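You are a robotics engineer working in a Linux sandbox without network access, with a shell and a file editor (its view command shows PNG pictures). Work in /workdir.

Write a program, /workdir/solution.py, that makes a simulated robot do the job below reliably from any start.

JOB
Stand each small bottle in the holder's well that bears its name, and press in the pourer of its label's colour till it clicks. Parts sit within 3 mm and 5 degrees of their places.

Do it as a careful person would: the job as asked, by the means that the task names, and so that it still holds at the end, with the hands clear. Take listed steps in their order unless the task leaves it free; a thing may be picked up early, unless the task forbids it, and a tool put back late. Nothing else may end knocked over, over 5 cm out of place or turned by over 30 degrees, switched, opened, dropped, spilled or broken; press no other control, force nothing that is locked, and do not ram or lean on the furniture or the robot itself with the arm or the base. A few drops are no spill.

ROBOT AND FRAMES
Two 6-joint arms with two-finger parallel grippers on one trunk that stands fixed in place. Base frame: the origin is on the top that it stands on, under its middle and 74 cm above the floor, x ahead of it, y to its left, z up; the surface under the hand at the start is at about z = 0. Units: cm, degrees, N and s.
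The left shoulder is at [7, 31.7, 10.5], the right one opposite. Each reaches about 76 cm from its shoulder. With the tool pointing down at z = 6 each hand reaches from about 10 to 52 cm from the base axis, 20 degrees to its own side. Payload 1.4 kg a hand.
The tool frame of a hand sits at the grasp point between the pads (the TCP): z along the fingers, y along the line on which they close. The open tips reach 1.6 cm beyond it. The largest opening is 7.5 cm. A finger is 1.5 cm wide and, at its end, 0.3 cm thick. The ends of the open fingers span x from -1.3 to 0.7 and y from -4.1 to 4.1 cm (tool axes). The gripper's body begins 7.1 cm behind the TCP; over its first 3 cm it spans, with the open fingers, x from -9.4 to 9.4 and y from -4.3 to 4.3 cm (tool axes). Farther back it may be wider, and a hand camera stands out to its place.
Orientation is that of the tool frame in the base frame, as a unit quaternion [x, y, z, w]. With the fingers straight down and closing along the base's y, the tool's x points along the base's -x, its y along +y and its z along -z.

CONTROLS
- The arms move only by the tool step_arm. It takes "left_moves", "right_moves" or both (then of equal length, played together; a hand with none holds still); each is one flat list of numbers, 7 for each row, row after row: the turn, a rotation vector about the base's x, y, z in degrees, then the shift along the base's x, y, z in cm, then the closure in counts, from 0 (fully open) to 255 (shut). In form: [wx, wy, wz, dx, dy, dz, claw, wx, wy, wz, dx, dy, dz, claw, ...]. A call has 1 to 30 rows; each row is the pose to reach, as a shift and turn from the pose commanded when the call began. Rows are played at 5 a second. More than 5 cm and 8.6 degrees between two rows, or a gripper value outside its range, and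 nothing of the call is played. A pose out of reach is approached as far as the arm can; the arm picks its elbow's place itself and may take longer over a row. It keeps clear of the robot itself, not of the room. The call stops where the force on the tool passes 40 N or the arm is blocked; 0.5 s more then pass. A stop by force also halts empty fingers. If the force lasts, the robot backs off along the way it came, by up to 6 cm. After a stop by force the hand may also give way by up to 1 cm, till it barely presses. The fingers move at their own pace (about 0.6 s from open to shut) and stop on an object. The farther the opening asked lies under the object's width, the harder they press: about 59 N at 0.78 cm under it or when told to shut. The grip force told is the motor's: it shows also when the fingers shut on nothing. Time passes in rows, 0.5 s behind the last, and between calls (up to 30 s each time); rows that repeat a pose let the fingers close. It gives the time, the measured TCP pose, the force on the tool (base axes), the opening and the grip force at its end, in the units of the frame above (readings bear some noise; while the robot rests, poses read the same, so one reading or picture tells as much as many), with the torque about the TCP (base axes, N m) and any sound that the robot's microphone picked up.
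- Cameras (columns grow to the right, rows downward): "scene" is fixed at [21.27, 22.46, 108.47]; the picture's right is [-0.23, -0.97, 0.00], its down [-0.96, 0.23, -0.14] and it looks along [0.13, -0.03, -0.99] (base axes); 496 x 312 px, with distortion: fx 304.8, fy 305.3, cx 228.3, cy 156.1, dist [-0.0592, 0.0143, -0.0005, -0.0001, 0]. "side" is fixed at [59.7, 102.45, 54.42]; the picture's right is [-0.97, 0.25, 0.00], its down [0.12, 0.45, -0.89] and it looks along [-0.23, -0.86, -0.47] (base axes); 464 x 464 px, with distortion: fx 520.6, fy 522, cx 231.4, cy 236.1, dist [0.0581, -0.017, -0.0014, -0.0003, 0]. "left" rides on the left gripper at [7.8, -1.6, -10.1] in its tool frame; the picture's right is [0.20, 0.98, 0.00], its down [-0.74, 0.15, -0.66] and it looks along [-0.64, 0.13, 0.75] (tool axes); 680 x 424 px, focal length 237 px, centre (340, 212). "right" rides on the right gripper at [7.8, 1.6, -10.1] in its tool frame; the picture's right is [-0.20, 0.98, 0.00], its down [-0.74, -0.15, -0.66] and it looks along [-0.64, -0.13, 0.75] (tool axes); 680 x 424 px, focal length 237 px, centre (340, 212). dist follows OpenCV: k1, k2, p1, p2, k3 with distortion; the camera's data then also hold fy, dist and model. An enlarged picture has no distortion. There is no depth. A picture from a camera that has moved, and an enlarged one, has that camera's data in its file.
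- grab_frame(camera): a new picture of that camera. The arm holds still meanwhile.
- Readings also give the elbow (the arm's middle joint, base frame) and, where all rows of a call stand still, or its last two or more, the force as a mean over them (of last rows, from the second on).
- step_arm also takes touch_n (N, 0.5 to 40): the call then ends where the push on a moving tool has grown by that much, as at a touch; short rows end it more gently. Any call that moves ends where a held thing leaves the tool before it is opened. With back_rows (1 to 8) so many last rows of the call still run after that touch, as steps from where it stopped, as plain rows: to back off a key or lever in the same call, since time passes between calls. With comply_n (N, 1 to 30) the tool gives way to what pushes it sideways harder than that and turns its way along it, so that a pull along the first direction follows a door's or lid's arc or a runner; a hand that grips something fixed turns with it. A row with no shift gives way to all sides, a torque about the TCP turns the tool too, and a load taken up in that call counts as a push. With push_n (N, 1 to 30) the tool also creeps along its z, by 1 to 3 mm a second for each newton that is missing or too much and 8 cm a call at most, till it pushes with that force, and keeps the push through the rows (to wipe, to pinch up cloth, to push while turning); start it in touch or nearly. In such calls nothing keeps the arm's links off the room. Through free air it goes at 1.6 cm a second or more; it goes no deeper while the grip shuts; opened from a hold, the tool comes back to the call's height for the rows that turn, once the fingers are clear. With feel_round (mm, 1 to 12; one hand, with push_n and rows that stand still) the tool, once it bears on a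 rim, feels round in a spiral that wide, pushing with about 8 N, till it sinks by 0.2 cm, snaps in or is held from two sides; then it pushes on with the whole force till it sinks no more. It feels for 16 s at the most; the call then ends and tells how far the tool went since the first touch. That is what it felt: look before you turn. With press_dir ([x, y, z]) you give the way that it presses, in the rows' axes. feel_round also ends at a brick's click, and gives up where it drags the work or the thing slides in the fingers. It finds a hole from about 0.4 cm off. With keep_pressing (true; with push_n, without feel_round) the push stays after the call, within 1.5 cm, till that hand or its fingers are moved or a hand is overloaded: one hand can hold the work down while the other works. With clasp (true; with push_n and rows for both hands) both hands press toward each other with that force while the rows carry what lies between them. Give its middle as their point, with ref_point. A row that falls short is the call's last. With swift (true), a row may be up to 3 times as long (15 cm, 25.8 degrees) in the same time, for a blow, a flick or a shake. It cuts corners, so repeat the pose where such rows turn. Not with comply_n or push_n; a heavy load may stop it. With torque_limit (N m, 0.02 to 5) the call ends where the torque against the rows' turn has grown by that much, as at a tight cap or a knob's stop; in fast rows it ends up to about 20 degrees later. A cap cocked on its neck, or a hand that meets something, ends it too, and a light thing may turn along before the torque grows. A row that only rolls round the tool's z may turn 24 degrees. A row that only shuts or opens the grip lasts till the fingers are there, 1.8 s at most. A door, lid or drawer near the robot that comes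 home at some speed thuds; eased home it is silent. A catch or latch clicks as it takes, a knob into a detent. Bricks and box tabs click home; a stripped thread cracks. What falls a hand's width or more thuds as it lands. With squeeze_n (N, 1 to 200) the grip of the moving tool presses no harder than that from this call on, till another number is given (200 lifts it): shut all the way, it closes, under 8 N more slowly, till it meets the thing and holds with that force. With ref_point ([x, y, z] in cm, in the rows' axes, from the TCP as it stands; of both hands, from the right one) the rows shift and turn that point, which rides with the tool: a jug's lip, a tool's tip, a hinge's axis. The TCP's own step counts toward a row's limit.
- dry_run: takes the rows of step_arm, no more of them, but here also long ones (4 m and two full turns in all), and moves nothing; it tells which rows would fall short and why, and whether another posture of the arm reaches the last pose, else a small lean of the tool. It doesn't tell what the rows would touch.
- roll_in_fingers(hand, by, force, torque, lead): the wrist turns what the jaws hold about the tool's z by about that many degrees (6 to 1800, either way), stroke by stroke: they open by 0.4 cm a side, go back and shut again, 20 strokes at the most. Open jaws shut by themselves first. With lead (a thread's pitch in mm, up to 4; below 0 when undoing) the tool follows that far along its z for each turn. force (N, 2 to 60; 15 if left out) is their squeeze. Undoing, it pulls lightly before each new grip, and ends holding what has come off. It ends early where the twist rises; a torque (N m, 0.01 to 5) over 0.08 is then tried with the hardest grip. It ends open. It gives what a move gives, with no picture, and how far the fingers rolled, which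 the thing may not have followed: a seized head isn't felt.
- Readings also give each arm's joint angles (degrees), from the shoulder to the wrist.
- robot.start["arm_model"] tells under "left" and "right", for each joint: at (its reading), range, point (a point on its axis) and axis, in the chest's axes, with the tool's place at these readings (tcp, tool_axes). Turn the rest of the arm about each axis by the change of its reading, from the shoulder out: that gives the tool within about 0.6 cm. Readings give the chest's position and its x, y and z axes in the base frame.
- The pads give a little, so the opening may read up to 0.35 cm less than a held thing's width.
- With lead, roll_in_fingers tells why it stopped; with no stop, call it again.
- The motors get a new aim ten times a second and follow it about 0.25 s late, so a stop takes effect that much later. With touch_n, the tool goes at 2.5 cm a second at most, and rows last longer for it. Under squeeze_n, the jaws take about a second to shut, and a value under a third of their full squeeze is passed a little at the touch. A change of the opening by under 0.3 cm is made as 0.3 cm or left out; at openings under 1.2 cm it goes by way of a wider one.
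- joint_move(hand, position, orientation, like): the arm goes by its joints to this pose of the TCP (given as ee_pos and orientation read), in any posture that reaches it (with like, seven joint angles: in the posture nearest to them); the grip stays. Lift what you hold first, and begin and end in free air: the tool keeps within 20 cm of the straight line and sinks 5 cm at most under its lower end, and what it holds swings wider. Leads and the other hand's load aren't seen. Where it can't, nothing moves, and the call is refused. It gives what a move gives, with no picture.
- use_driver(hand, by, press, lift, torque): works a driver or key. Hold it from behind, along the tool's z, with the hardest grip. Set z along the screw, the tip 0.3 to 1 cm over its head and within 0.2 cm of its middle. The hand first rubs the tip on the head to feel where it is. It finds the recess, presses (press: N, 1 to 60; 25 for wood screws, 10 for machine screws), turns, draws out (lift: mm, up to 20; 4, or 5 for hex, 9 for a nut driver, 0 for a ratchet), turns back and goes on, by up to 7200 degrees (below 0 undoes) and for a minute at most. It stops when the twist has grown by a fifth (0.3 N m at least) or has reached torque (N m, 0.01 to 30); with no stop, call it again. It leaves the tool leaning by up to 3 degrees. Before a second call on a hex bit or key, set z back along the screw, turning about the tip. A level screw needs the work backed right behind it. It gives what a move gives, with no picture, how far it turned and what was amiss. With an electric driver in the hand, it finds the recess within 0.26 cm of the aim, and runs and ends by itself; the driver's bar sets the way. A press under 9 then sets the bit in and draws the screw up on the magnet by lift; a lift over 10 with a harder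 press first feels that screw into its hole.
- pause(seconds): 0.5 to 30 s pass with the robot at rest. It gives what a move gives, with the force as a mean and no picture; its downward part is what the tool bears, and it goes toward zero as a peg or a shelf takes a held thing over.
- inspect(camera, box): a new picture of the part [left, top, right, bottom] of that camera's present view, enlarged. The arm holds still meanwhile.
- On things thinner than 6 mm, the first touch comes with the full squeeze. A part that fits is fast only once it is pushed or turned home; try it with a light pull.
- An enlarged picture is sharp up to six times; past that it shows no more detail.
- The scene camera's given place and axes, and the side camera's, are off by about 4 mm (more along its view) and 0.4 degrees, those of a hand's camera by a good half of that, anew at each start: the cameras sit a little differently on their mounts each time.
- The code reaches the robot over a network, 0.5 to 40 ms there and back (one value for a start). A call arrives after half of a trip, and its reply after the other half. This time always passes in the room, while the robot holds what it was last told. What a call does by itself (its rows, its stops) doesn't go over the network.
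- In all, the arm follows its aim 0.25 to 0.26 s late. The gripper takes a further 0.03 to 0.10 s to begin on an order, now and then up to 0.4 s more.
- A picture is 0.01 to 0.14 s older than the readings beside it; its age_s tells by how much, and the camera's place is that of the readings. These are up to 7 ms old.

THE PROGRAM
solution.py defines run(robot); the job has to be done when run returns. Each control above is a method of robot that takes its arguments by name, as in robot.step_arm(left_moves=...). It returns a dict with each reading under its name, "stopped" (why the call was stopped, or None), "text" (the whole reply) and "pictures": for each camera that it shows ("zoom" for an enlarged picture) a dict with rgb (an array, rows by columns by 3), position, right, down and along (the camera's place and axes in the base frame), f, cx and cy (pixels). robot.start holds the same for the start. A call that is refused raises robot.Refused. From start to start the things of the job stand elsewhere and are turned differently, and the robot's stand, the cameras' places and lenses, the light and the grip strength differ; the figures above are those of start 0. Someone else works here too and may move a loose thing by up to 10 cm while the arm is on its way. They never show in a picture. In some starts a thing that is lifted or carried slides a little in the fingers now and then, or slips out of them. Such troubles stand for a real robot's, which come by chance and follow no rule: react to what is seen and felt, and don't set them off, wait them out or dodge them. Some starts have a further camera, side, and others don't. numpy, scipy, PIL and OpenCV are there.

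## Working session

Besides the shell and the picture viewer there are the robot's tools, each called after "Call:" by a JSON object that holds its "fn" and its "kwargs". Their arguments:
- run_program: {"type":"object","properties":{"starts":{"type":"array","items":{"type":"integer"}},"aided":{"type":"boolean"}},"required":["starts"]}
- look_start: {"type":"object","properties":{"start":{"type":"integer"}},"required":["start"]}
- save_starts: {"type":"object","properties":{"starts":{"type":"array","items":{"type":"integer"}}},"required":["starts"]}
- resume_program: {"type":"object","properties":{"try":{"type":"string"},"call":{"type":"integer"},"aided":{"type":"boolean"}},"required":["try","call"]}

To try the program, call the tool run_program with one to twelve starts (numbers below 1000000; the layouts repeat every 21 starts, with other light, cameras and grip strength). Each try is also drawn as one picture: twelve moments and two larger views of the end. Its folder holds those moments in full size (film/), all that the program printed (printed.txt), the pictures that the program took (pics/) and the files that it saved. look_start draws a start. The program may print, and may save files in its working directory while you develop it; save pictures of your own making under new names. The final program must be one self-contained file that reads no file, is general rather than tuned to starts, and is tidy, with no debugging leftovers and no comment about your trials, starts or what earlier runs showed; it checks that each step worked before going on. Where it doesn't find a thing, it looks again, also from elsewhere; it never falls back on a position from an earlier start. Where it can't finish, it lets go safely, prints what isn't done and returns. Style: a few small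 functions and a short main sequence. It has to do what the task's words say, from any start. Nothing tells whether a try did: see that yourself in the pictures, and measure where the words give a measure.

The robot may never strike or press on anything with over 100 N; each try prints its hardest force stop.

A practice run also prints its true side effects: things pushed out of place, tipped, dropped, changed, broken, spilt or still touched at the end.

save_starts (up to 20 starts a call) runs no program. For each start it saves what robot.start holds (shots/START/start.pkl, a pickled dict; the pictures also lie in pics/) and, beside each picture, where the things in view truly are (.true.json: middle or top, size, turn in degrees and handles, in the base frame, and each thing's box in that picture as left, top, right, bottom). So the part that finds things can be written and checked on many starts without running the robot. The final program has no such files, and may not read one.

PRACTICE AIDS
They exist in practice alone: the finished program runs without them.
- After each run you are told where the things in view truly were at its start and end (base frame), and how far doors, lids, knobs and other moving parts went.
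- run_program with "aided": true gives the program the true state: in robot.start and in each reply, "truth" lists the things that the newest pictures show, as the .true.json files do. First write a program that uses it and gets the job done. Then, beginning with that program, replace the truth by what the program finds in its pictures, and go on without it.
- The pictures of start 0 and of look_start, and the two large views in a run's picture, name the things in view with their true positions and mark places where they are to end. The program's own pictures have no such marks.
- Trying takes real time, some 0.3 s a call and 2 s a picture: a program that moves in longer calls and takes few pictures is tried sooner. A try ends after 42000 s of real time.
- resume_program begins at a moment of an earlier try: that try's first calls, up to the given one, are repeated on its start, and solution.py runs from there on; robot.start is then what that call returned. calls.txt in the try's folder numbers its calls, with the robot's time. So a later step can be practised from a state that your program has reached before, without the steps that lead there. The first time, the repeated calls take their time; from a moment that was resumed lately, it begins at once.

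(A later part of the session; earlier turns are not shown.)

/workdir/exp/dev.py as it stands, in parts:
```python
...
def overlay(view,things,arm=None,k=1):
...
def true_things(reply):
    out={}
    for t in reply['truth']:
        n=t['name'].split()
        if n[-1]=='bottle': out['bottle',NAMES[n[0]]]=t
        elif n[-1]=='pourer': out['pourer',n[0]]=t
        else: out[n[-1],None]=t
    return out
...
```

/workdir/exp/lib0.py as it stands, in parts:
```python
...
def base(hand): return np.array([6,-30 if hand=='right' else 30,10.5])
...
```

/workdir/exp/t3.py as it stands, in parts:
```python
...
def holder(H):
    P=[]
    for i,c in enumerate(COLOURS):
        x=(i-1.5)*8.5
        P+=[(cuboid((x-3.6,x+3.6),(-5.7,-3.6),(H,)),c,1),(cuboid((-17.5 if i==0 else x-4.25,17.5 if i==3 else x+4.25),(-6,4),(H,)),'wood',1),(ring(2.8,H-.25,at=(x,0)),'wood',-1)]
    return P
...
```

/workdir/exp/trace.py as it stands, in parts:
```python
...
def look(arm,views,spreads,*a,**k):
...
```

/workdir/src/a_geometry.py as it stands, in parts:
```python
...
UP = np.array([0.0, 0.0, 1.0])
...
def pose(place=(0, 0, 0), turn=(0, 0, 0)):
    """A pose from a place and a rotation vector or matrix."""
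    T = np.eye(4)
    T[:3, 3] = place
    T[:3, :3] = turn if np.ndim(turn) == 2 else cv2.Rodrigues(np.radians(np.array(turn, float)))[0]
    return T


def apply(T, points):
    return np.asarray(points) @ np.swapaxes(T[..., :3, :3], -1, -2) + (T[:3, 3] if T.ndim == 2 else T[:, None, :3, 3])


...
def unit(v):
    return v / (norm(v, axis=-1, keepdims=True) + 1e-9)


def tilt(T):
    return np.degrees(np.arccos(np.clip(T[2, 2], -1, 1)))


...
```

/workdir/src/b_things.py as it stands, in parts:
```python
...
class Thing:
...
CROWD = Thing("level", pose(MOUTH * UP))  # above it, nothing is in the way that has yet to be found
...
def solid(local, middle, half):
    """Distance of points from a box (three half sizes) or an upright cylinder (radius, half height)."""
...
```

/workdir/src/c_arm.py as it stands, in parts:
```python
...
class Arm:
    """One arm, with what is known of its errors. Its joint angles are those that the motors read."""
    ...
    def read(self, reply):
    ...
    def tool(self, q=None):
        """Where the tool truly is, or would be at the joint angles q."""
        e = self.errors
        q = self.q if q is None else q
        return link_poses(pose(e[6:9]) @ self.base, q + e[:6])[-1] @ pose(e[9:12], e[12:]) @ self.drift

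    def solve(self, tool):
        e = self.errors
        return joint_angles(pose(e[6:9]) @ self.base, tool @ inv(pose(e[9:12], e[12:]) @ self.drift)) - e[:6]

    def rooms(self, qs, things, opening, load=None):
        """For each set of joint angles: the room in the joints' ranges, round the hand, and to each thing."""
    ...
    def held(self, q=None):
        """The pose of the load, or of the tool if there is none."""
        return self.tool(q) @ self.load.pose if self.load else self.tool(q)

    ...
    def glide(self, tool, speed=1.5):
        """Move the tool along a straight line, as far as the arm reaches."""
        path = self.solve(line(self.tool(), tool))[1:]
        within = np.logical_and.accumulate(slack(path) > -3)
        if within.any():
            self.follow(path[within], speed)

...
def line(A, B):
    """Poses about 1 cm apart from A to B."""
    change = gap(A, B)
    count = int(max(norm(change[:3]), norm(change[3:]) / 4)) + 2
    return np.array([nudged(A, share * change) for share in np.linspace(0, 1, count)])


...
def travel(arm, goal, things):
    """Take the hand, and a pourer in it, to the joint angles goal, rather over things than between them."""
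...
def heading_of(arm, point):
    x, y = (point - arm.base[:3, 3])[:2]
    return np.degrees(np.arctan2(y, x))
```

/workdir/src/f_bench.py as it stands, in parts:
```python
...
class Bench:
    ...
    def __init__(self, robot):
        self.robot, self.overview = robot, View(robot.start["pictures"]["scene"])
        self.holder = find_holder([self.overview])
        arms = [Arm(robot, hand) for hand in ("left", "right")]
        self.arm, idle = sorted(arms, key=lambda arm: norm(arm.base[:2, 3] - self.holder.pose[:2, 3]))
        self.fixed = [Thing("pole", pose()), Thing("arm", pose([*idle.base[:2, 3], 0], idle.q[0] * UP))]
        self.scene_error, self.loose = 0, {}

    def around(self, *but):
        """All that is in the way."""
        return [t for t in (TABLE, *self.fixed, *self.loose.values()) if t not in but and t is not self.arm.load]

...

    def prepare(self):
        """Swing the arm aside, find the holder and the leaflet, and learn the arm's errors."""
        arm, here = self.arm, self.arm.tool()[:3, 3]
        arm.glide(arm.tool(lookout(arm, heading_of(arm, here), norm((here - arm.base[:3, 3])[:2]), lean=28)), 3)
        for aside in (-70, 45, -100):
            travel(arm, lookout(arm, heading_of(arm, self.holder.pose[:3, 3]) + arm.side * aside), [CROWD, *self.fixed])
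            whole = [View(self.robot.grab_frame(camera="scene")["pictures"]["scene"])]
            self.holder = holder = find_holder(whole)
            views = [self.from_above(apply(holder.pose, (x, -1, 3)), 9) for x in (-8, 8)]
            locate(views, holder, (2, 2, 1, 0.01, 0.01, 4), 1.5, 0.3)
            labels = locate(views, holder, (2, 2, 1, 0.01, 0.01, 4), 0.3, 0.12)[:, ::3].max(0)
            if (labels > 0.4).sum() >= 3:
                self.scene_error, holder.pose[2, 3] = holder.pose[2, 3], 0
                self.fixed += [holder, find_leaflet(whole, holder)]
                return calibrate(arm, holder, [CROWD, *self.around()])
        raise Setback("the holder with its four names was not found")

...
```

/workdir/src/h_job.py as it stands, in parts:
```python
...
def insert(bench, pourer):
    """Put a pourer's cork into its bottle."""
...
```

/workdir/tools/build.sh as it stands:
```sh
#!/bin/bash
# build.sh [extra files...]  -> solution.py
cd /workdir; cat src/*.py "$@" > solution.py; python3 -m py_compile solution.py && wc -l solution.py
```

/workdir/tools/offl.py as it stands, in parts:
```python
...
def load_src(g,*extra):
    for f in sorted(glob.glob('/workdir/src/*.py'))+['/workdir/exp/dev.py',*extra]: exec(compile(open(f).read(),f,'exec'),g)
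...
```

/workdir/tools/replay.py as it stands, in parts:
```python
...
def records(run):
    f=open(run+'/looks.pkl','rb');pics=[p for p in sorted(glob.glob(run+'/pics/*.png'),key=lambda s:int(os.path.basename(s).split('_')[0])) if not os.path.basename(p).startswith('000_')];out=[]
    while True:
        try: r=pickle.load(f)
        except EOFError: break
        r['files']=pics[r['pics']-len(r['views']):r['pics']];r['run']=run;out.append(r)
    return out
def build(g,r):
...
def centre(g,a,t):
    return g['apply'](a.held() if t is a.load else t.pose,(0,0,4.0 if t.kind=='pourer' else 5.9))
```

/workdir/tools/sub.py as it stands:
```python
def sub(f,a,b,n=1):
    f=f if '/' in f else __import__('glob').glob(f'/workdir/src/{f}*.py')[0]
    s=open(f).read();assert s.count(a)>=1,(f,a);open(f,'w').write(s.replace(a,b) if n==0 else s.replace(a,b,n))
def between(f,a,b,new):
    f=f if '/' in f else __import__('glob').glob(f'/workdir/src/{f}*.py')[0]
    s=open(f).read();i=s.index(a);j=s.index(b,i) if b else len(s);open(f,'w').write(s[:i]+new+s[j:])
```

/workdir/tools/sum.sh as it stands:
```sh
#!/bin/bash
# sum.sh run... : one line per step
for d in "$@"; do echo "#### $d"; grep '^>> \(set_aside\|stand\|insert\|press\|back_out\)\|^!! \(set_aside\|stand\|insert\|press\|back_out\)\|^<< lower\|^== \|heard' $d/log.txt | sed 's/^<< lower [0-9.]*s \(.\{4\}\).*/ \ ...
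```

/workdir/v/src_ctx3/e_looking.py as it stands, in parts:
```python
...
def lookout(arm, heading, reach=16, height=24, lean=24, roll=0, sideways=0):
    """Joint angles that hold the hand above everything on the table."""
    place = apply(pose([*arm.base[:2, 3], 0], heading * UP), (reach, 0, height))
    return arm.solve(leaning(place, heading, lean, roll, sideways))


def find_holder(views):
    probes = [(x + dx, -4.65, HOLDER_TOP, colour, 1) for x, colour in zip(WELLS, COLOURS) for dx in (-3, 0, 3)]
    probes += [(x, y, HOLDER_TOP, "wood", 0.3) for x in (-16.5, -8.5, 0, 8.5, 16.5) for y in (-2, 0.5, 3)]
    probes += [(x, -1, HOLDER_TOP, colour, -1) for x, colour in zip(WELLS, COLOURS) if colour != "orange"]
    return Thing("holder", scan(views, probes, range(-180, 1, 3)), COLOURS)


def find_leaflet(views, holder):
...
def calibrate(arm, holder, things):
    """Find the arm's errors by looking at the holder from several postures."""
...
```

View /workdir/v/m.jpg

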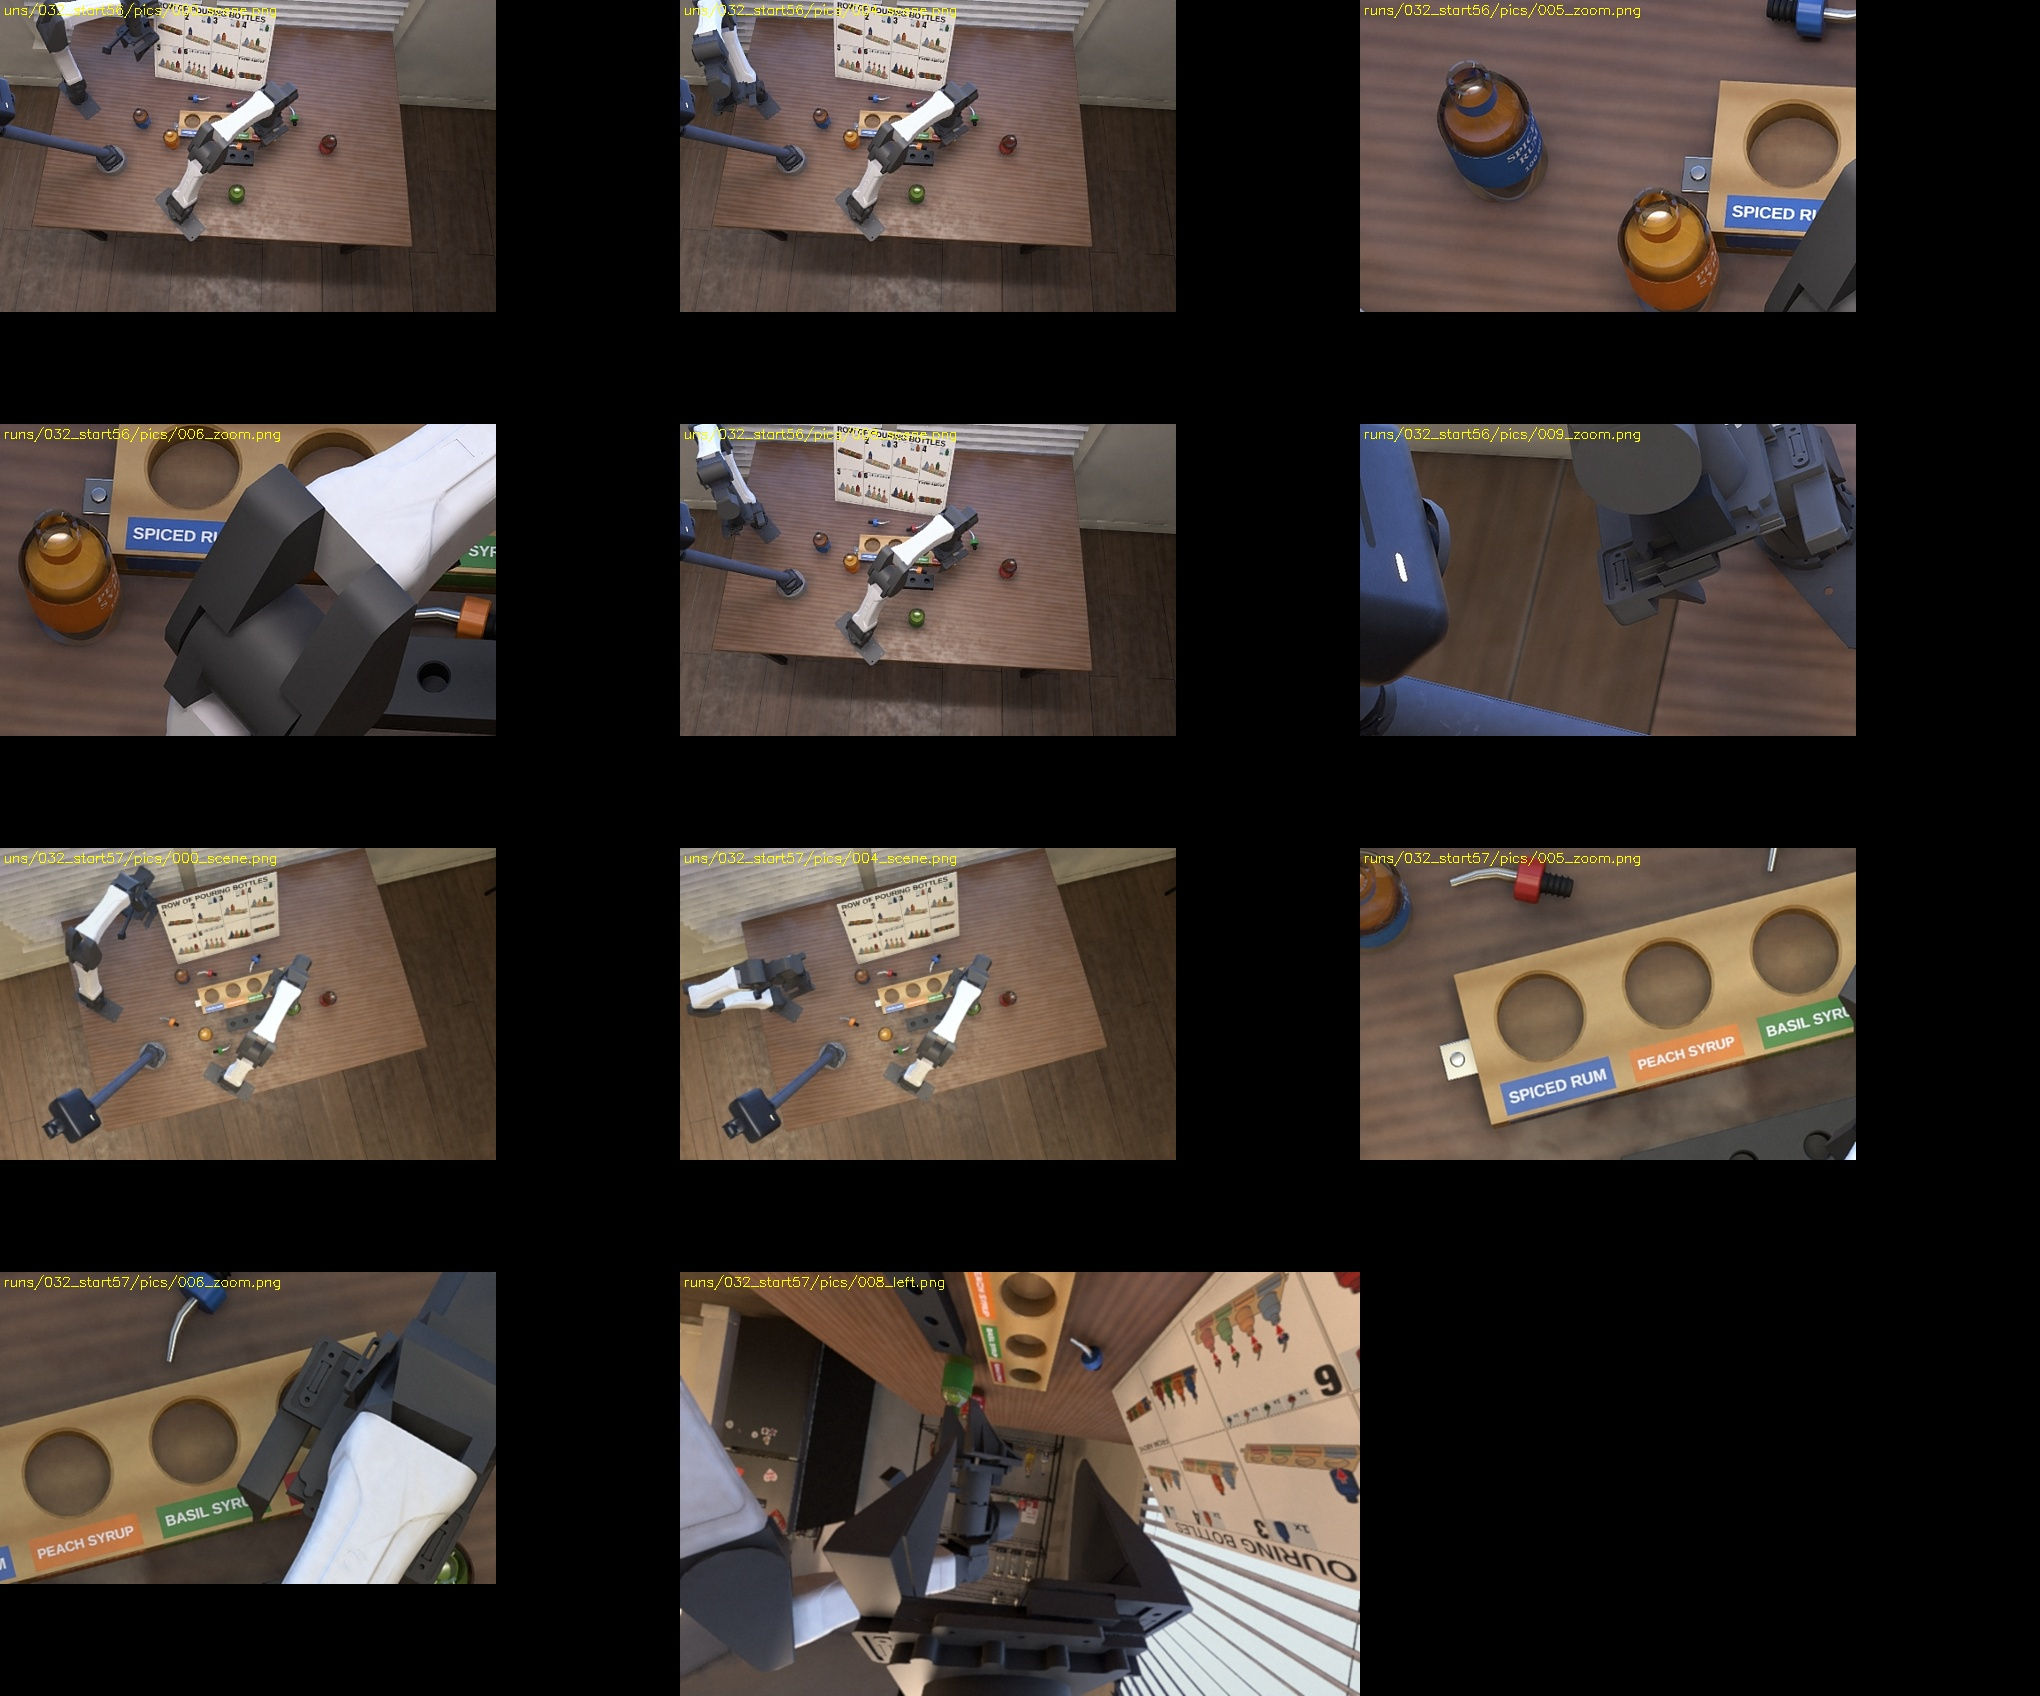

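```bash
cd /workdir; cat tools/offl.py; ls shots | wc -l; ls shots/1 shots/1/pics; cat > exp/t42.py <<'E'
from tools.offl import *
load_src(globals());G=globals()
import json
class R: pass
for s in sorted(map(int,os.listdir('shots'))):
    try: st=pickle.load(open(f'shots/{s}/start.pkl','rb'))
    except Exception: continue
    tr={}
    for f in glob.glob(f'shots/{s}/pics/*.true.json'):
        j=json.load(open(f)); j=j if isinstance(j,list) else j.get('things',j)
        for t in j: tr[t['name']]=t
    L=tr['leaflet']
    if s==1: print(L)
    yaw=L['yaw'] if 'yaw' in L else L.get('turn')
    P=pose((*L['centre'][:2],0),yaw*UP)@pose((0,-7.55,0))
    leaf=Thing('leaflet',P);r=R();r.start=st;out=[]
    for h in ('left','right'):
        a=Arm(r,h);here=a.tool()[:3,3]
        q1=lookout(a,heading_of(a,here),norm((here-a.base[:3,3])[:2]),lean=28)
        p1=a.solve(line(a.tool(),a.tool(q1)))
        p2=np.linspace(q1,lookout(a,-a.side*45),30)
        out.append(f'{h[0]} head {heading_of(a,here):5.0f} reach {norm((here-a.base[:3,3])[:2]):3.0f} z {here[2]:4.1f} roll {a.q[5]:4.0f} clear {a.rooms(p1[:1],[leaf],7.5)[:,2].min():5.1f} {a.rooms(p1,[leaf],7.5)[:,2].min():5.1f} {a.rooms(p2,[leaf],7.5)[:,2].min():5.1f}')
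    print(f'{s:2d}',*out,sep=' | ')
E
python3 - < exp/t42.py
```

```text
import glob,pickle,json
from tools.util import *
def load_src(g,*extra):
    for f in sorted(glob.glob('/workdir/src/*.py'))+['/workdir/exp/dev.py',*extra]: exec(compile(open(f).read(),f,'exec'),g)
def thaw(g,ds):
    out=[]
    for d in ds:
        v=g['View'].__new__(g['View']);v.__dict__.update(d);v.rgb=d['rgb'].astype(np.float32)/255;v.blurred={};out.append(v)
    return out
def load_survey(g,f):
    d=pickle.load(open(f,'rb'));vs=thaw(g,d['views']);th=[g['Thing'](*t) for t in d['things']]
    sc=[v for v in vs if v.pose[2,3]>80];h=g['Thing']('holder',th[0].pose,th[0].colour);g['locate'](sc,h,(1,1,1,.01,.01,.01),.6,.15)
    for v in sc: v.pose[:3,3]-=h.pose[:3,3]-th[0].pose[:3,3]
    s=int(f.split('start')[-1].split('/')[0]);s=28 if s%21==7 else s%21
    T=g['true_things']({'truth':[x for f in glob.glob(f'shots/{s}/pics/*.true.json') for x in json.load(open(f))['things']]})
    return d,vs,th,T
def crops(g,vs,x,r=6,n=160,extra=()):
    out=[]
    for v in vs:
        p=g['apply'](x.pose,(0,0,4));L=g['apply'](np.linalg.inv(v.pose),p);uv=v.project(p)
        if L[2]<3 or not v.holds(uv): continue
        k=n/2/(r*v.f[0]/L[2]);M=np.array([[k,0,n/2-k*uv[0]],[0,k,n/2-k*uv[1]]])
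        im=cv2.warpAffine((v.rgb[...,::-1]**.75*255).astype(np.uint8),M,(n,n),flags=cv2.INTER_CUBIC)
        for X,*_ in g['outlines'](x)+list(extra):
            h=cv2.convexHull((v.project(g['apply'](x.pose,X))@M[:,:2].T+M[:,2]).astype(np.float32))[:,0]
            for a,b in zip(h,np.roll(h,-1,0)):
                for u in np.arange(0,1,5/max(np.linalg.norm(b-a),5)): cv2.circle(im,tuple(np.rint(a+u*(b-a)).astype(int)),0,(0,255,255),-1)
        if x.kind=='pourer':
            for u in v.project(g['apply'](x.pose,g['SPOUT']))@M[:,:2].T+M[:,2]: cv2.circle(im,tuple(np.rint(u).astype(int)),1,(255,0,255),-1)
        out.append(im)
    return out
36
shots/1:
pics
start.pkl

shots/1/pics:
000_left.json
000_left.png
000_left.true.json
000_right.json
000_right.png
000_right.true.json
000_scene.json
000_scene.png
000_scene.true.json
000_side.json
000_side.png
000_side.true.json
 0 | l head    68 reach  26 z 12.4 roll  -58 clear  47.4  46.0  45.6 | r head    14 reach  34 z 13.1 roll  -11 clear -11.8 -11.8 -14.0
{'name': 'leaflet', 'centre': [64.2, 0.0, 13.3], 'size': [42.0, 19.3, 26.5], 'yaw': -43.0, 'tilt': 0, 'foot_top_z': [0.0, 26.5], 'box': [0, 99, 226, 424]}
 1 | l head    -1 reach  34 z 11.5 roll    1 clear  -9.3  -9.3  -5.6 | r head   -61 reach  26 z 12.2 roll   52 clear  53.6  53.6  54.8
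 2 | l head    -1 reach  34 z 10.9 roll    1 clear  24.6  24.6  33.9 | r head     1 reach  34 z 12.1 roll   -1 clear -10.6 -10.6  -7.2
 3 | l head    -1 reach  25 z 13.6 roll    1 clear   3.4   3.4   8.7 | r head     1 reach  34 z 12.2 roll   -1 clear  24.5  24.5  33.9
 5 | l head    -1 reach  34 z 11.4 roll    1 clear  -9.5  -9.5  -5.2 | r head     1 reach  34 z 12.2 roll   -1 clear  24.4  24.4  33.3
 6 | l head    -1 reach  25 z 12.6 roll    1 clear   1.0   1.0   5.9 | r head     1 reach  34 z 12.5 roll   -1 clear  24.0  24.0  33.1
 8 | l head   -14 reach  34 z 12.0 roll   12 clear  -0.6  -0.6   3.0 | r head     1 reach  34 z 12.2 roll   -1 clear  20.3  20.3  29.9
 9 | l head   -14 reach  34 z 12.1 roll   11 clear -11.3 -11.3 -11.7 | r head     1 reach  34 z 12.2 roll   -1 clear  16.8  16.8  25.7
10 | l head    -1 reach  25 z 11.6 roll    1 clear   0.6   0.6   4.4 | r head     1 reach  34 z 12.2 roll   -1 clear  26.2  26.2  35.2
11 | l head    -1 reach  34 z 11.5 roll    1 clear -10.9 -10.9  -8.5 | r head     1 reach  34 z 12.2 roll   -1 clear  26.3  26.3  34.7
12 | l head    -1 reach  25 z 12.5 roll    1 clear   2.5   2.5   8.1 | r head     1 reach  34 z 12.2 roll   -1 clear  23.0  23.0  32.4
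13 | l head    -1 reach  25 z 12.9 roll    1 clear  -5.1  -5.1  -1.2 | r head     1 reach  34 z 12.2 roll   -1 clear  21.3  21.3  30.4
14 | l head   -14 reach  25 z 12.7 roll   11 clear   2.2   2.2   4.0 | r head     1 reach  34 z 12.2 roll   -1 clear  21.2  21.2  30.5
15 | l head    -1 reach  34 z 11.4 roll    1 clear -11.7 -11.7  -8.0 | r head     1 reach  34 z 12.2 roll   -1 clear  23.5  23.5  32.3
16 | l head    18 reach  24 z 11.6 roll  -15 clear  -8.6  -8.6  -2.7 | r head     1 reach  34 z 12.2 roll   -1 clear  26.9  26.9  35.6
17 | l head   -14 reach  34 z 11.5 roll   12 clear  -2.1  -2.1  -0.9 | r head   -69 reach  35 z 11.7 roll   61 clear  56.2  56.2  52.9
18 | l head    -1 reach  34 z 11.5 roll    1 clear  24.1  24.1  33.3 | r head     1 reach  34 z 12.2 roll   -1 clear  -9.1  -9.1  -4.6
19 | l head    18 reach  24 z 12.6 roll  -15 clear -11.0 -11.0  -5.8 | r head     1 reach  34 z 12.2 roll   -1 clear  28.4  28.4  36.7
21 | l head    68 reach  26 z 12.6 roll  -58 clear  47.4  46.1  45.6 | r head    14 reach  34 z 13.1 roll  -11 clear -11.7 -11.7 -14.0
22 | l head    -1 reach  34 z 11.5 roll    1 clear  -9.3  -9.3  -5.6 | r head   -61 reach  26 z 12.2 roll   52 clear  53.6  53.6  54.8
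23 | l head    -1 reach  34 z 10.9 roll    1 clear  24.6  24.6  33.9 | r head     1 reach  34 z 12.1 roll   -1 clear -10.6 -10.6  -7.2
24 | l head    -1 reach  25 z 13.6 roll    1 clear   3.3   3.3   8.7 | r head     1 reach  34 z 12.2 roll   -1 clear  24.5  24.5  33.9
26 | l head    -1 reach  34 z 11.4 roll    1 clear  -9.5  -9.5  -5.2 | r head     1 reach  34 z 12.2 roll   -1 clear  24.4  24.4  33.3
27 | l head    -1 reach  25 z 12.6 roll    1 clear   1.0   1.0   5.9 | r head     1 reach  34 z 12.5 roll   -1 clear  24.0  24.0  33.1
28 | l head    19 reach  25 z 12.2 roll  -15 clear  -9.1  -9.1  -2.8 | r head     1 reach  34 z 12.2 roll   -1 clear  25.6  25.6  34.2
29 | l head   -14 reach  34 z 12.0 roll   12 clear  -0.6  -0.6   3.0 | r head     1 reach  34 z 12.2 roll   -1 clear  20.3  20.3  29.9
30 | l head   -14 reach  34 z 12.1 roll   11 clear -11.3 -11.3 -11.7 | r head     1 reach  34 z 12.2 roll   -1 clear  16.8  16.8  25.7
31 | l head    -1 reach  25 z 11.6 roll    1 clear   0.6   0.6   4.4 | r head     1 reach  34 z 12.2 roll   -1 clear  26.2  26.2  35.2
32 | l head    -1 reach  34 z 11.5 roll    1 clear -10.9 -10.9  -8.5 | r head     1 reach  34 z 12.2 roll   -1 clear  26.3  26.3  34.7
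33 | l head    -1 reach  25 z 12.5 roll    1 clear   2.5   2.5   8.1 | r head     1 reach  34 z 12.2 roll   -1 clear  23.0  23.0  32.4
34 | l head    -1 reach  25 z 12.9 roll    1 clear  -5.1  -5.1  -1.2 | r head     1 reach  34 z 12.2 roll   -1 clear  21.3  21.3  30.3
35 | l head   -14 reach  25 z 12.7 roll   11 clear   2.6   2.6   4.8 | r head     1 reach  34 z 12.2 roll   -1 clear  21.0  21.0  30.4
36 | l head    -1 reach  34 z 11.4 roll    1 clear -11.7 -11.7  -8.0 | r head     1 reach  34 z 12.2 roll   -1 clear  23.6  23.6  32.3
37 | l head    18 reach  24 z 11.6 roll  -15 clear  -8.7  -8.7  -2.7 | r head     1 reach  34 z 12.2 roll   -1 clear  26.8  26.8  35.5
38 | l head   -14 reach  34 z 11.5 roll   12 clear  -2.1  -2.1  -0.9 | r head   -69 reach  35 z 11.7 roll   61 clear  56.2  56.2  52.9
39 | l head    -1 reach  34 z 11.5 roll    1 clear  24.1  24.1  33.3 | r head     1 reach  34 z 12.2 roll   -1 clear  -9.1  -9.1  -4.5
```

```bash
cd /workdir; python3 - <<'E'
s=open('exp/t42.py').read()
s=s.replace("class R: pass","""class R: pass
_d=distance
def distance(t,p):
    if t.kind!='leaflet': return _d(t,p)
    p=apply(inv(t.pose),p)
    return np.maximum(solid(p,(0,9.65,13.25),(21,9.65,13.25)),apply(pose(turn=(30,0,0)),p)[...,1]*-1)
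""").replace("for s in sorted(map(int,os.listdir('shots'))):","for s in [x for x in sorted(map(int,os.listdir('shots'))) if x<21 or x==28]:").replace("-7.55","-9.65").replace("if s==1: print(L)","")
open('exp/t42.py','w').write(s)
E
python3 - < exp/t42.py
```

```text
 0 | l head    68 reach  26 z 12.4 roll  -58 clear  45.7  44.5  44.0 | r head    14 reach  34 z 13.1 roll  -11 clear  -0.4  -0.5   5.2
 1 | l head    -1 reach  34 z 11.5 roll    1 clear   4.3   4.3  10.8 | r head   -61 reach  26 z 12.2 roll   52 clear  51.3  51.3  52.9
 2 | l head    -1 reach  34 z 10.9 roll    1 clear  23.1  23.1  32.3 | r head     1 reach  34 z 12.1 roll   -1 clear   4.0   4.0  10.1
 3 | l head    -1 reach  25 z 13.6 roll    1 clear   1.7   1.7  11.0 | r head     1 reach  34 z 12.2 roll   -1 clear  23.0  23.0  32.4
 5 | l head    -1 reach  34 z 11.4 roll    1 clear   6.4   6.4  12.4 | r head     1 reach  34 z 12.2 roll   -1 clear  22.9  22.9  31.8
 6 | l head    -1 reach  25 z 12.6 roll    1 clear  -0.7  -0.7   9.2 | r head     1 reach  34 z 12.5 roll   -1 clear  22.5  22.5  31.6
 8 | l head   -14 reach  34 z 12.0 roll   12 clear   1.4   1.4   9.2 | r head     1 reach  34 z 12.2 roll   -1 clear  18.8  18.8  28.4
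 9 | l head   -14 reach  34 z 12.1 roll   11 clear   2.6   2.6   8.7 | r head     1 reach  34 z 12.2 roll   -1 clear  15.3  15.3  24.2
10 | l head    -1 reach  25 z 11.6 roll    1 clear   1.6   1.6   9.7 | r head     1 reach  34 z 12.2 roll   -1 clear  24.7  24.7  33.7
11 | l head    -1 reach  34 z 11.5 roll    1 clear   3.0   3.0   9.2 | r head     1 reach  34 z 12.2 roll   -1 clear  24.8  24.8  33.2
12 | l head    -1 reach  25 z 12.5 roll    1 clear   2.3   2.3  10.9 | r head     1 reach  34 z 12.2 roll   -1 clear  21.4  21.4  30.9
13 | l head    -1 reach  25 z 12.9 roll    1 clear   1.9   1.9   8.1 | r head     1 reach  34 z 12.2 roll   -1 clear  19.8  19.8  28.8
14 | l head   -14 reach  25 z 12.7 roll   11 clear   0.7   0.7   7.3 | r head     1 reach  34 z 12.2 roll   -1 clear  19.7  19.7  29.0
15 | l head    -1 reach  34 z 11.4 roll    1 clear  -1.6  -1.6   4.2 | r head     1 reach  34 z 12.2 roll   -1 clear  22.0  22.0  30.8
16 | l head    18 reach  24 z 11.6 roll  -15 clear   3.6   3.6   8.9 | r head     1 reach  34 z 12.2 roll   -1 clear  25.4  25.4  34.1
17 | l head   -14 reach  34 z 11.5 roll   12 clear   0.6   0.6   8.7 | r head   -69 reach  35 z 11.7 roll   61 clear  53.8  53.8  51.2
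18 | l head    -1 reach  34 z 11.5 roll    1 clear  22.6  22.6  31.8 | r head     1 reach  34 z 12.2 roll   -1 clear   1.0   1.0   7.0
19 | l head    18 reach  24 z 12.6 roll  -15 clear   2.5   2.5   8.0 | r head     1 reach  34 z 12.2 roll   -1 clear  26.9  26.9  35.2
28 | l head    19 reach  25 z 12.2 roll  -15 clear  -0.3  -0.3   5.1 | r head     1 reach  34 z 12.2 roll   -1 clear  23.8  23.8  32.7
```

```bash
cd /workdir; cat > /tmp/e.py <<'E'
import sys;sys.path.insert(0,'tools')
from sub import *
between('f','        self.holder = find_holder([self.overview])','    def around','''        self.arm = self.holder = None
        self.fixed, self.loose, self.scene_error = [Thing("pole", pose())], {}, 0

''')
between('f','    def prepare(self):','            whole =','''    def prepare(self):
        """Swing the arms aside, find the holder and the leaflet, and learn the errors of the nearer arm."""
        arms = [Arm(self.robot, hand) for hand in ("left", "right")]
        for arm in arms:
            here = arm.tool()[:3, 3]
            arm.glide(arm.tool(lookout(arm, heading_of(arm, here), norm((here - arm.base[:3, 3])[:2]), lean=28)), 3)
        for aside in (45, 90, 0):
            for arm in arms:
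                travel(arm, lookout(arm, -arm.side * aside), [CROWD, *self.fixed])
''')
sub('f','''                self.fixed += [holder, find_leaflet(whole, holder)]
                return calibrate(arm, holder, [CROWD, *self.around()])
''','''                self.arm, idle = sorted(arms, key=lambda arm: norm((arm.base - holder.pose)[:2, 3]))
                self.fixed += [holder, find_leaflet(whole, holder),
                               Thing("arm", pose([*idle.base[:2, 3], 0], idle.q[0] * UP))]
                return calibrate(self.arm, holder, [CROWD, *self.around()])
''')
E
cat tools/sub.py; python3 /tmp/e.py; sed -n 1,60p src/f_bench.py | sed -n '5,15p;38,60p'; tools/sum.sh runs/032_start{42,43,49,54,55,58,59,60,61} | sed 's/the arm was stopped: stopped in row [0-9]* ([a-z]* hand): the held thing left the tool; the commanded pose is[a-z ]*/SLIP/g'
```

```text
def sub(f,a,b,n=1):
    f=f if '/' in f else __import__('glob').glob(f'/workdir/src/{f}*.py')[0]
    s=open(f).read();assert s.count(a)>=1,(f,a);open(f,'w').write(s.replace(a,b) if n==0 else s.replace(a,b,n))
def between(f,a,b,new):
    f=f if '/' in f else __import__('glob').glob(f'/workdir/src/{f}*.py')[0]
    s=open(f).read();i=s.index(a);j=s.index(b,i) if b else len(s);open(f,'w').write(s[:i]+new+s[j:])
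class Bench:
    """The arm that does the work, and what is known of the things round it."""

    def __init__(self, robot):
        self.robot, self.overview = robot, View(robot.start["pictures"]["scene"])
        self.arm = self.holder = None
        self.fixed, self.loose, self.scene_error = [Thing("pole", pose())], {}, 0

    def around(self, *but):
        """All that is in the way."""
        return [t for t in (TABLE, *self.fixed, *self.loose.values()) if t not in but and t is not self.arm.load]

    def from_above(self, point, radius):
        view = View(self.robot.inspect(camera="scene", box=box_round(self.overview, point, radius))["pictures"]["zoom"])
        view.pose = raised(view.pose, -self.scene_error)
        return view

    def prepare(self):
        """Swing the arms aside, find the holder and the leaflet, and learn the errors of the nearer arm."""
        arms = [Arm(self.robot, hand) for hand in ("left", "right")]
        for arm in arms:
            here = arm.tool()[:3, 3]
            arm.glide(arm.tool(lookout(arm, heading_of(arm, here), norm((here - arm.base[:3, 3])[:2]), lean=28)), 3)
        for aside in (45, 90, 0):
            for arm in arms:
                travel(arm, lookout(arm, -arm.side * aside), [CROWD, *self.fixed])
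            whole = [View(self.robot.grab_frame(camera="scene")["pictures"]["scene"])]
            self.holder = holder = find_holder(whole)
            views = [self.from_above(apply(holder.pose, (x, -1, 3)), 9) for x in (-8, 8)]
            locate(views, holder, (2, 2, 1, 0.01, 0.01, 4), 1.5, 0.3)
            labels = locate(views, holder, (2, 2, 1, 0.01, 0.01, 4), 0.3, 0.12)[:, ::3].max(0)
            if (labels > 0.4).sum() >= 3:
                self.scene_error, holder.pose[2, 3] = holder.pose[2, 3], 0
                self.arm, idle = sorted(arms, key=lambda arm: norm((arm.base - holder.pose)[:2, 3]))
#### runs/032_start42
 [survey 47s] | set_aside blueP !!the blueP is not where it was | back_out [survey 38s] | set_aside orangeP 1.06 | set_aside redP 1.10 | set_aside redP 0.83 | set_aside redP 0.94 | set_aside redP 1.04 | set_aside redP 0.80 | stand blueB 2.91 | stand orangeB 3.04 | stand greenB 3.00 | stand redB 3.01 | insert blueP 2.25 | press blueP 'snap' | insert orangeP 2.24 | press orangeP 'snap' | insert greenP !!there is no way to reach the greenP | insert redP 0.46 0.55 2.03 | set_aside greenP 0.70 | insert greenP 0.53 0.42 0.39 0.42 2.05 | press greenP 'snap' | press redP 'snap'== end 1126s 896 calls
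#### runs/032_start43
 [survey 42s] | set_aside blueP !!the blueP has moved | back_out [survey 36s] | set_aside blueP 0.45 | set_aside orangeP 0.84 | set_aside greenP 0.99 | set_aside redP 0.83 | stand blueB 3.01 | stand orangeB 3.03 | stand greenB 3.00 | stand redB 2.92 | insert blueP 2.11 | press blueP 'snap' | insert orangeP 2.15 | press orangeP 'snap' | insert greenP 2.15 | press greenP 'snap' | insert redP 2.26 | press redP 'snap'== end 744s 653 calls
#### runs/032_start49
 [survey 35s] | set_aside blueP 1.12 | set_aside orangeP 1.05 | set_aside greenP 0.99 | set_aside redP 0.96 | set_aside blueP !!SLIP| back_out [survey 27s] | stand blueB 2.99 | stand orangeB 3.08 | stand greenB !!SLIP| back_out [survey 27s] | stand greenB 2.93 | stand redB 3.00 | insert blueP 2.18 | press blueP 'snap' | insert orangeP 2.31 | press orangeP 'snap' | insert greenP 2.09 | press greenP 'snap' | insert redP 1.85 | press redP 'snap'== end 808s 726 calls
#### runs/032_start54
 [survey 47s] | set_aside blueP 0.89 | set_aside orangeP !!the orangeP is not where it was | back_out [survey 26s] | set_aside orangeP 0.84 | set_aside greenP 1.05 | set_aside greenP 0.88 | stand blueB 3.10 | stand orangeB 2.86 | stand greenB !!SLIP| back_out [survey 26s] | stand greenB !!SLIP| back_out [survey 25s] | stand greenB 3.09 | stand redB 3.00 | insert blueP 2.08 | press blueP 'snap' | insert orangeP 2.28 | press orangeP 'snap' | insert greenP 2.13 | press greenP 'snap' | insert redP 2.34 | press redP 'snap'== end 862s 768 calls
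#### runs/032_start55
 [survey 47s] | set_aside blueP 1.00 | set_aside orangeP 0.85 | set_aside redP 0.89 | stand blueB 3.06 | stand orangeB 3.01 | stand greenB 2.99 | stand redB 3.06 | insert blueP 2.13 | press blueP 'snap' | insert orangeP 2.17 | press orangeP 'snap' | insert greenP 2.19 | press greenP 'snap' | insert redP 2.15 | press redP 'snap'== end 678s 620 calls
#### runs/032_start58
 [survey 50s] | set_aside blueP 0.89 | set_aside redP 1.00 | stand blueB 2.93 | stand orangeB 2.98 | stand greenB 2.91 | stand redB 2.93 | insert blueP 2.06 | press blueP 'snap' | insert orangeP 2.20 | press orangeP 'snap' | insert greenP 0.24 0.07 0.13 -0.0 1.97 | press greenP 'snap' | insert redP 2.13 | press redP 'snap'== end 831s 769 calls
#### runs/032_start59
 [survey 38s] | set_aside blueP 0.98 | set_aside orangeP 1.24 | set_aside greenP 0.95 | set_aside redP 1.12 | stand blueB 3.00 | stand orangeB 3.01 | stand greenB 3.03 | stand redB 3.01 | insert blueP 2.19 | press blueP 'snap' | insert orangeP 2.31 | press orangeP 'snap' | insert greenP 2.17 | press greenP 'snap' | insert redP 2.32 | press redP 'snap'== end 693s 623 calls
#### runs/032_start60
 [survey 41s] | set_aside blueP 1.05 | set_aside greenP !!SLIP| back_out [survey 27s] | set_aside redP 0.95 | set_aside redP !!the fingers missed the redP | back_out [survey 23s] | set_aside redP 0.85 | stand blueB !!SLIP| back_out [survey 25s] | stand blueB !!SLIP| back_out [survey 23s] | stand blueB 3.01 | stand orangeB 2.95 | stand greenB 2.96 | stand redB 2.92 | insert blueP 2.12 | press blueP 'snap' | insert orangeP !!SLIP| back_out [survey 20s] | insert orangeP 2.14 | press orangeP 'snap' | set_aside greenP 0.79 | insert greenP 2.09 | press greenP 'snap' | insert redP 0.36 0.39 2.08 | press redP 'snap'== end 1100s 1071 calls
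#### runs/032_start61
 [survey 45s] | set_aside blueP 0.81 | set_aside orangeP 0.88 | set_aside greenP 0.89 | set_aside redP 0.83 | stand blueB 3.06 | stand orangeB !!no free way was found | back_out | set_aside orangeB 0.95 [survey 26s] | stand orangeB 2.93 | stand greenB 3.00 | stand redB 2.95 | insert blueP 2.16 | press blueP 'snap' | insert orangeP 2.22 | press orangeP 'snap' | insert greenP 2.19 | press greenP 'snap' | insert redP 2.31 | press redP 'snap'== end 790s 683 calls
```

```bash
cd /workdir; tools/build.sh exp/dev.py exp/trace.py; cat > exp/t43.py <<'E'
from tools.offl import *
from tools.replay import *
load_src(globals());G=globals()
cases=[]
for run in sorted(glob.glob('runs/03*')):
  if not os.path.exists(run+'/looks.pkl'): continue
  R=records(run);seq=[]
  for r in R+[dict(by='',id=-5)]:
    ok=r['by']=='watch' and r['truth'] and len(r['things'])==3
    if ok and (not seq or r['id']==seq[-1]['id']+1): seq.append(r)
    else:
        if len(seq)>=3: cases.append(seq)
        seq=[r] if ok else []
def errs(r,redo=True):
    a,vs,sp=build(G,r);p=a.load;T=true_things(r)
    ax=a.tool()[:3,2]*[1,1,0];M=np.array([unit(ax),np.cross(UP,unit(ax)),UP])
    b=[t for t in sp if t.kind=='bottle'][0]
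    sh=look(a,vs,sp,*r['args'])[0]
    t=T['pourer',p.colour];tb=T['bottle',p.colour]
    return M@(centre(G,a,p)-centre(G,a,b)-(np.array(t['centre'])-tb['centre'])),M@a.held()[:3,2]*57.3,t['tilt'],tb['tilt'],sh[p].max(0),sh[b].max(0),tilt(a.tool()),p.colour
if __name__=='__main__':
  E=[]
  for seq in cases:
    r=seq[2] if len(seq)>3 else seq[1]
    try: e,tl,tt,tb,sp_,sb,lean,c=errs(r)
    except KeyError: continue
    E.append(e);print(r['run'][-2:],r['id'],c[0],len(seq),e,tl[:2].round(1),tt,tb,sp_,sb,round(180-lean))
  print(np.mean(E,0),np.std(E,0))
E
python3 - < exp/t43.py
```

```text
1533 solution.py
45 66 b 4 [-0.26 -0.07 -0.01] [-1.3 -0.8] 2 0 [0.85 0.97] [0.77 0.97] 69
45 81 o 6 [-0.55  0.07  0.03] [-2.   0.1] 2 0 [0.52 0.97] [0.41 0.97] 69
45 93 g 4 [-0.37  0.03  0.05] [-1.9 -0.1] 1 0 [0.54 1.  ] [0.33 1.  ] 68
45 103 r 4 [-0.21  0.01 -0.02] [-1.4  1. ] 1 0 [0.32 1.  ] [0.81 0.97] 69
48 68 b 6 [ 0.16 -0.08  0.1 ] [ 0.2 -0.7] 1 0 [0.66 0.77] [0.5  0.98] 80
48 80 o 4 [-0.07  0.03  0.02] [-0.1  0.3] 2 0 [0.18 0.87] [0.58 0.83] 79
48 96 g 3 [-0.31  0.01  0.11] [-1.  -0.1] 2 0 [0.65 0.9 ] [0.33 1.  ] 69
48 106 r 4 [-0.34  0.06  0.08] [-1.8  0.2] 1 0 [0.68 0.92] [0.43 0.97] 68
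50 78 b 4 [-0.32 -0.05  0.04] [ 0.1 -0.8] 0 0 [0.67 0.9 ] [0.33 1.  ] 70
50 88 o 15 [-0.71  0.2   0.14] [-0.7 -0.8] 2 0 [0.62 0.97] [0.36 0.98] 69
50 109 g 3 [-0.17  0.01  0.09] [-1.   0.1] 1 0 [0.7 1. ] [0.42 0.95] 68
50 119 r 4 [-0.38  0.06  0.07] [-0.8  0.3] 1 0 [0.52 1.  ] [0.33 0.98] 69
52 61 b 4 [-0.05 -0.03  0.03] [-0.5 -0.2] 0 0 [0.92 0.89] [0.37 0.98] 70
52 71 o 4 [0.13 0.09 0.08] [0.4 0.8] 1 0 [0.18 0.93] [0.94 0.8 ] 78
52 82 g 4 [0.16 0.06 0.2 ] [ 0.7 -0.3] 1 0 [0.09 0.63] [0.94 0.88] 79
52 98 g 4 [ 0.14 -0.07  0.01] [0.4 0.3] 1 0 [0.14 0.63] [0.92 0.79] 80
52 114 g 4 [0.1  0.02 0.1 ] [0.8 0.1] 0 0 [0.2  0.64] [0.88 0.9 ] 79
52 130 g 4 [0.12 0.02 0.11] [0.9 0.2] 0 0 [0.13 0.63] [0.89 0.88] 79
52 141 r 4 [ 0.09 -0.01  0.01] [-0.4 -0.4] 1 0 [0.53 0.97] [0.88 0.77] 79
53 62 b 3 [-0.42 -0.13  0.07] [-1.4 -1.4] 1 0 [0.9  0.89] [0.25 0.95] 68
53 71 o 3 [-0.24 -0.14  0.1 ] [-0.6 -0.3] 2 0 [0.64 1.  ] [0.28 0.97] 68
53 82 g 4 [ 0.1  -0.04  0.05] [ 0. -0.] 1 0 [0.19 0.6 ] [0.67 0.95] 80
53 99 g 6 [ 0.28 -0.06  0.16] [-0.4 -0. ] 1 0 [0.46 0.52] [0.94 0.97] 77
53 111 r 4 [-0.08  0.04 -0.  ] [0.2 0.6] 1 0 [0.08 0.9 ] [0.92 0.92] 80
42 87 b 4 [0.03 0.11 0.06] [ 0.1 -0.2] 1 0 [0.74 0.9 ] [0.67 1.  ] 79
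42 97 o 4 [-0.36 -0.06  0.07] [-2.2  0.6] 2 0 [0.42 0.94] [0.86 0.98] 70
42 108 r 14 [-1.49 -0.01 -0.01] [ 0.6 -0.4] 2 0 [0.56 0.74] [0.46 0.88] 59
42 129 g 17 [-0.82 -0.05  0.13] [-0.7  0.5] 1 0 [0.64 1.  ] [0.33 0.95] 67
43 78 b 3 [-0.18 -0.09  0.06] [-0.5  0.1] 1 0 [0.93 0.97] [0.25 1.  ] 68
43 87 o 3 [-0.28 -0.08  0.06] [-1.4 -0.1] 1 0 [0.59 0.97] [0.36 0.95] 68
43 97 g 4 [0.36 0.01 0.07] [-0.7  0.3] 0 0 [0.31 0.6 ] [0.92 0.99] 77
43 108 r 4 [-0.33  0.02  0.01] [-1.   0.9] 1 0 [0.56 1.  ] [0.42 0.98] 68
49 85 b 3 [-0.39  0.01  0.02] [-1.8  0.2] 1 0 [0.91 0.66] [0.41 1.  ] 70
49 96 o 4 [-0.03  0.07  0.07] [0.3 0.9] 0 0 [0.14 0.9 ] [0.86 0.67] 80
49 106 g 3 [-0.37  0.06  0.08] [-1.1 -0.6] 3 0 [0.64 0.73] [0.38 0.98] 69
49 116 r 5 [-0.18  0.03  0.07] [-1.7  0.4] 2 0 [0.39 0.9 ] [0.82 0.77] 70
54 97 b 3 [-0.28  0.01  0.1 ] [-0.3 -0.4] 0 0 [0.84 0.82] [0.32 0.97] 69
54 108 o 4 [-0.06  0.15  0.11] [1.3 0.3] 2 0 [0.32 0.89] [0.93 0.96] 78
54 119 g 4 [-0.28 -0.01  0.12] [-1.4 -0.6] 1 0 [0.69 1.  ] [0.36 0.99] 70
54 130 r 5 [-0.08  0.06  0.  ] [0.2 0.3] 1 0 [0.09 0.83] [0.93 0.95] 79
55 63 b 5 [-0.24  0.06  0.09] [-1.4  0.1] 2 0 [0.9  0.91] [0.76 1.  ] 68
55 75 o 4 [-0.16 -0.07  0.04] [-1.5 -0.8] 2 0 [0.65 1.  ] [0.85 0.85] 69
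55 86 g 4 [-0.19 -0.08  0.  ] [-0.7 -0.2] 2 0 [0.77 0.93] [0.75 0.97] 69
55 95 r 3 [-0.21 -0.    0.03] [-0.9 -0.4] 0 0 [0.66 0.9 ] [0.33 1.  ] 69
58 60 b 5 [-0.43 -0.05  0.05] [-1.7  0.6] 1 0 [0.95 0.87] [0.12 0.98] 68
58 72 o 7 [-0.09 -0.15  0.12] [-1.9  0.8] 2 0 [0.25 0.87] [0.92 0.96] 79
58 85 g 14 [-0.25  0.07  0.26] [ 0.2 -0.1] 1 0 [0.79 0.48] [0.62 0.56] 30
58 105 r 6 [-0.39 -0.06  0.1 ] [-2.  -1.1] 1 0 [0.52 0.9 ] [0.42 1.  ] 69
59 69 b 4 [ 0.16 -0.17  0.01] [ 0.6 -0.6] 1 0 [0.88 0.79] [0.87 0.85] 68
59 79 o 4 [ 0.31 -0.08  0.02] [-1.1  0.7] 2 0 [0.79 1.  ] [0.77 0.7 ] 59
59 89 g 5 [-0.11 -0.14  0.01] [-1.  -0.7] 2 0 [0.6  0.92] [0.81 0.95] 69
59 99 r 3 [-0.18 -0.04  0.06] [-1.1 -0.4] 1 0 [0.6  0.86] [0.84 0.9 ] 69
60 99 b 4 [-0.01  0.01  0.04] [0.3 0.2] 1 0 [0.65 0.96] [0.17 1.  ] 70
60 118 o 4 [-0.19 -0.08  0.02] [-1.5 -1.4] 1 0 [0.45 1.  ] [0.17 0.98] 68
60 132 g 5 [-0.43  0.05  0.05] [-3.1 -0.2] 1 0 [0.62 0.97] [0.34 0.98] 68
60 143 r 14 [-0.97 -0.11  0.15] [-1.1 -0.2] 2 0 [0.6  0.97] [0.32 0.97] 66
61 77 b 5 [ 0.12 -0.08  0.07] [0.5 0.7] 1 0 [0.81 0.6 ] [0.86 0.98] 78
61 88 o 5 [-0.16 -0.04  0.09] [-1.6 -0.6] 2 0 [0.46 0.97] [0.77 0.91] 70
61 99 g 4 [-0.42  0.04  0.05] [-2.6 -0.5] 1 0 [0.51 0.94] [0.32 0.97] 69
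61 110 r 4 [-0.07 -0.02  0.07] [-2.3  0.4] 1 0 [0.6  0.93] [0.83 0.79] 71
[-0.2  -0.01  0.07] [0.31 0.07 0.05]
```

```bash
cd /workdir; cat > exp/t44.py <<'E'
exec(open('exp/t43.py').read().split("if __name__")[0])
ims=[]
for run,i in (('42',108),('42',129),('60',143)):
    r=[r for s in cases for r in s if r['run'].endswith(run) and r['id']==i][0]
    a,vs,sp=build(G,r);look(a,vs,sp,*r['args'])
    ims.append(np.hstack([overlay(v,list(sp),a) for v in vs]))
cv2.imwrite('v/m.jpg',np.vstack(ims))
E
python3 - < exp/t44.py
```

```text
(no output)
```

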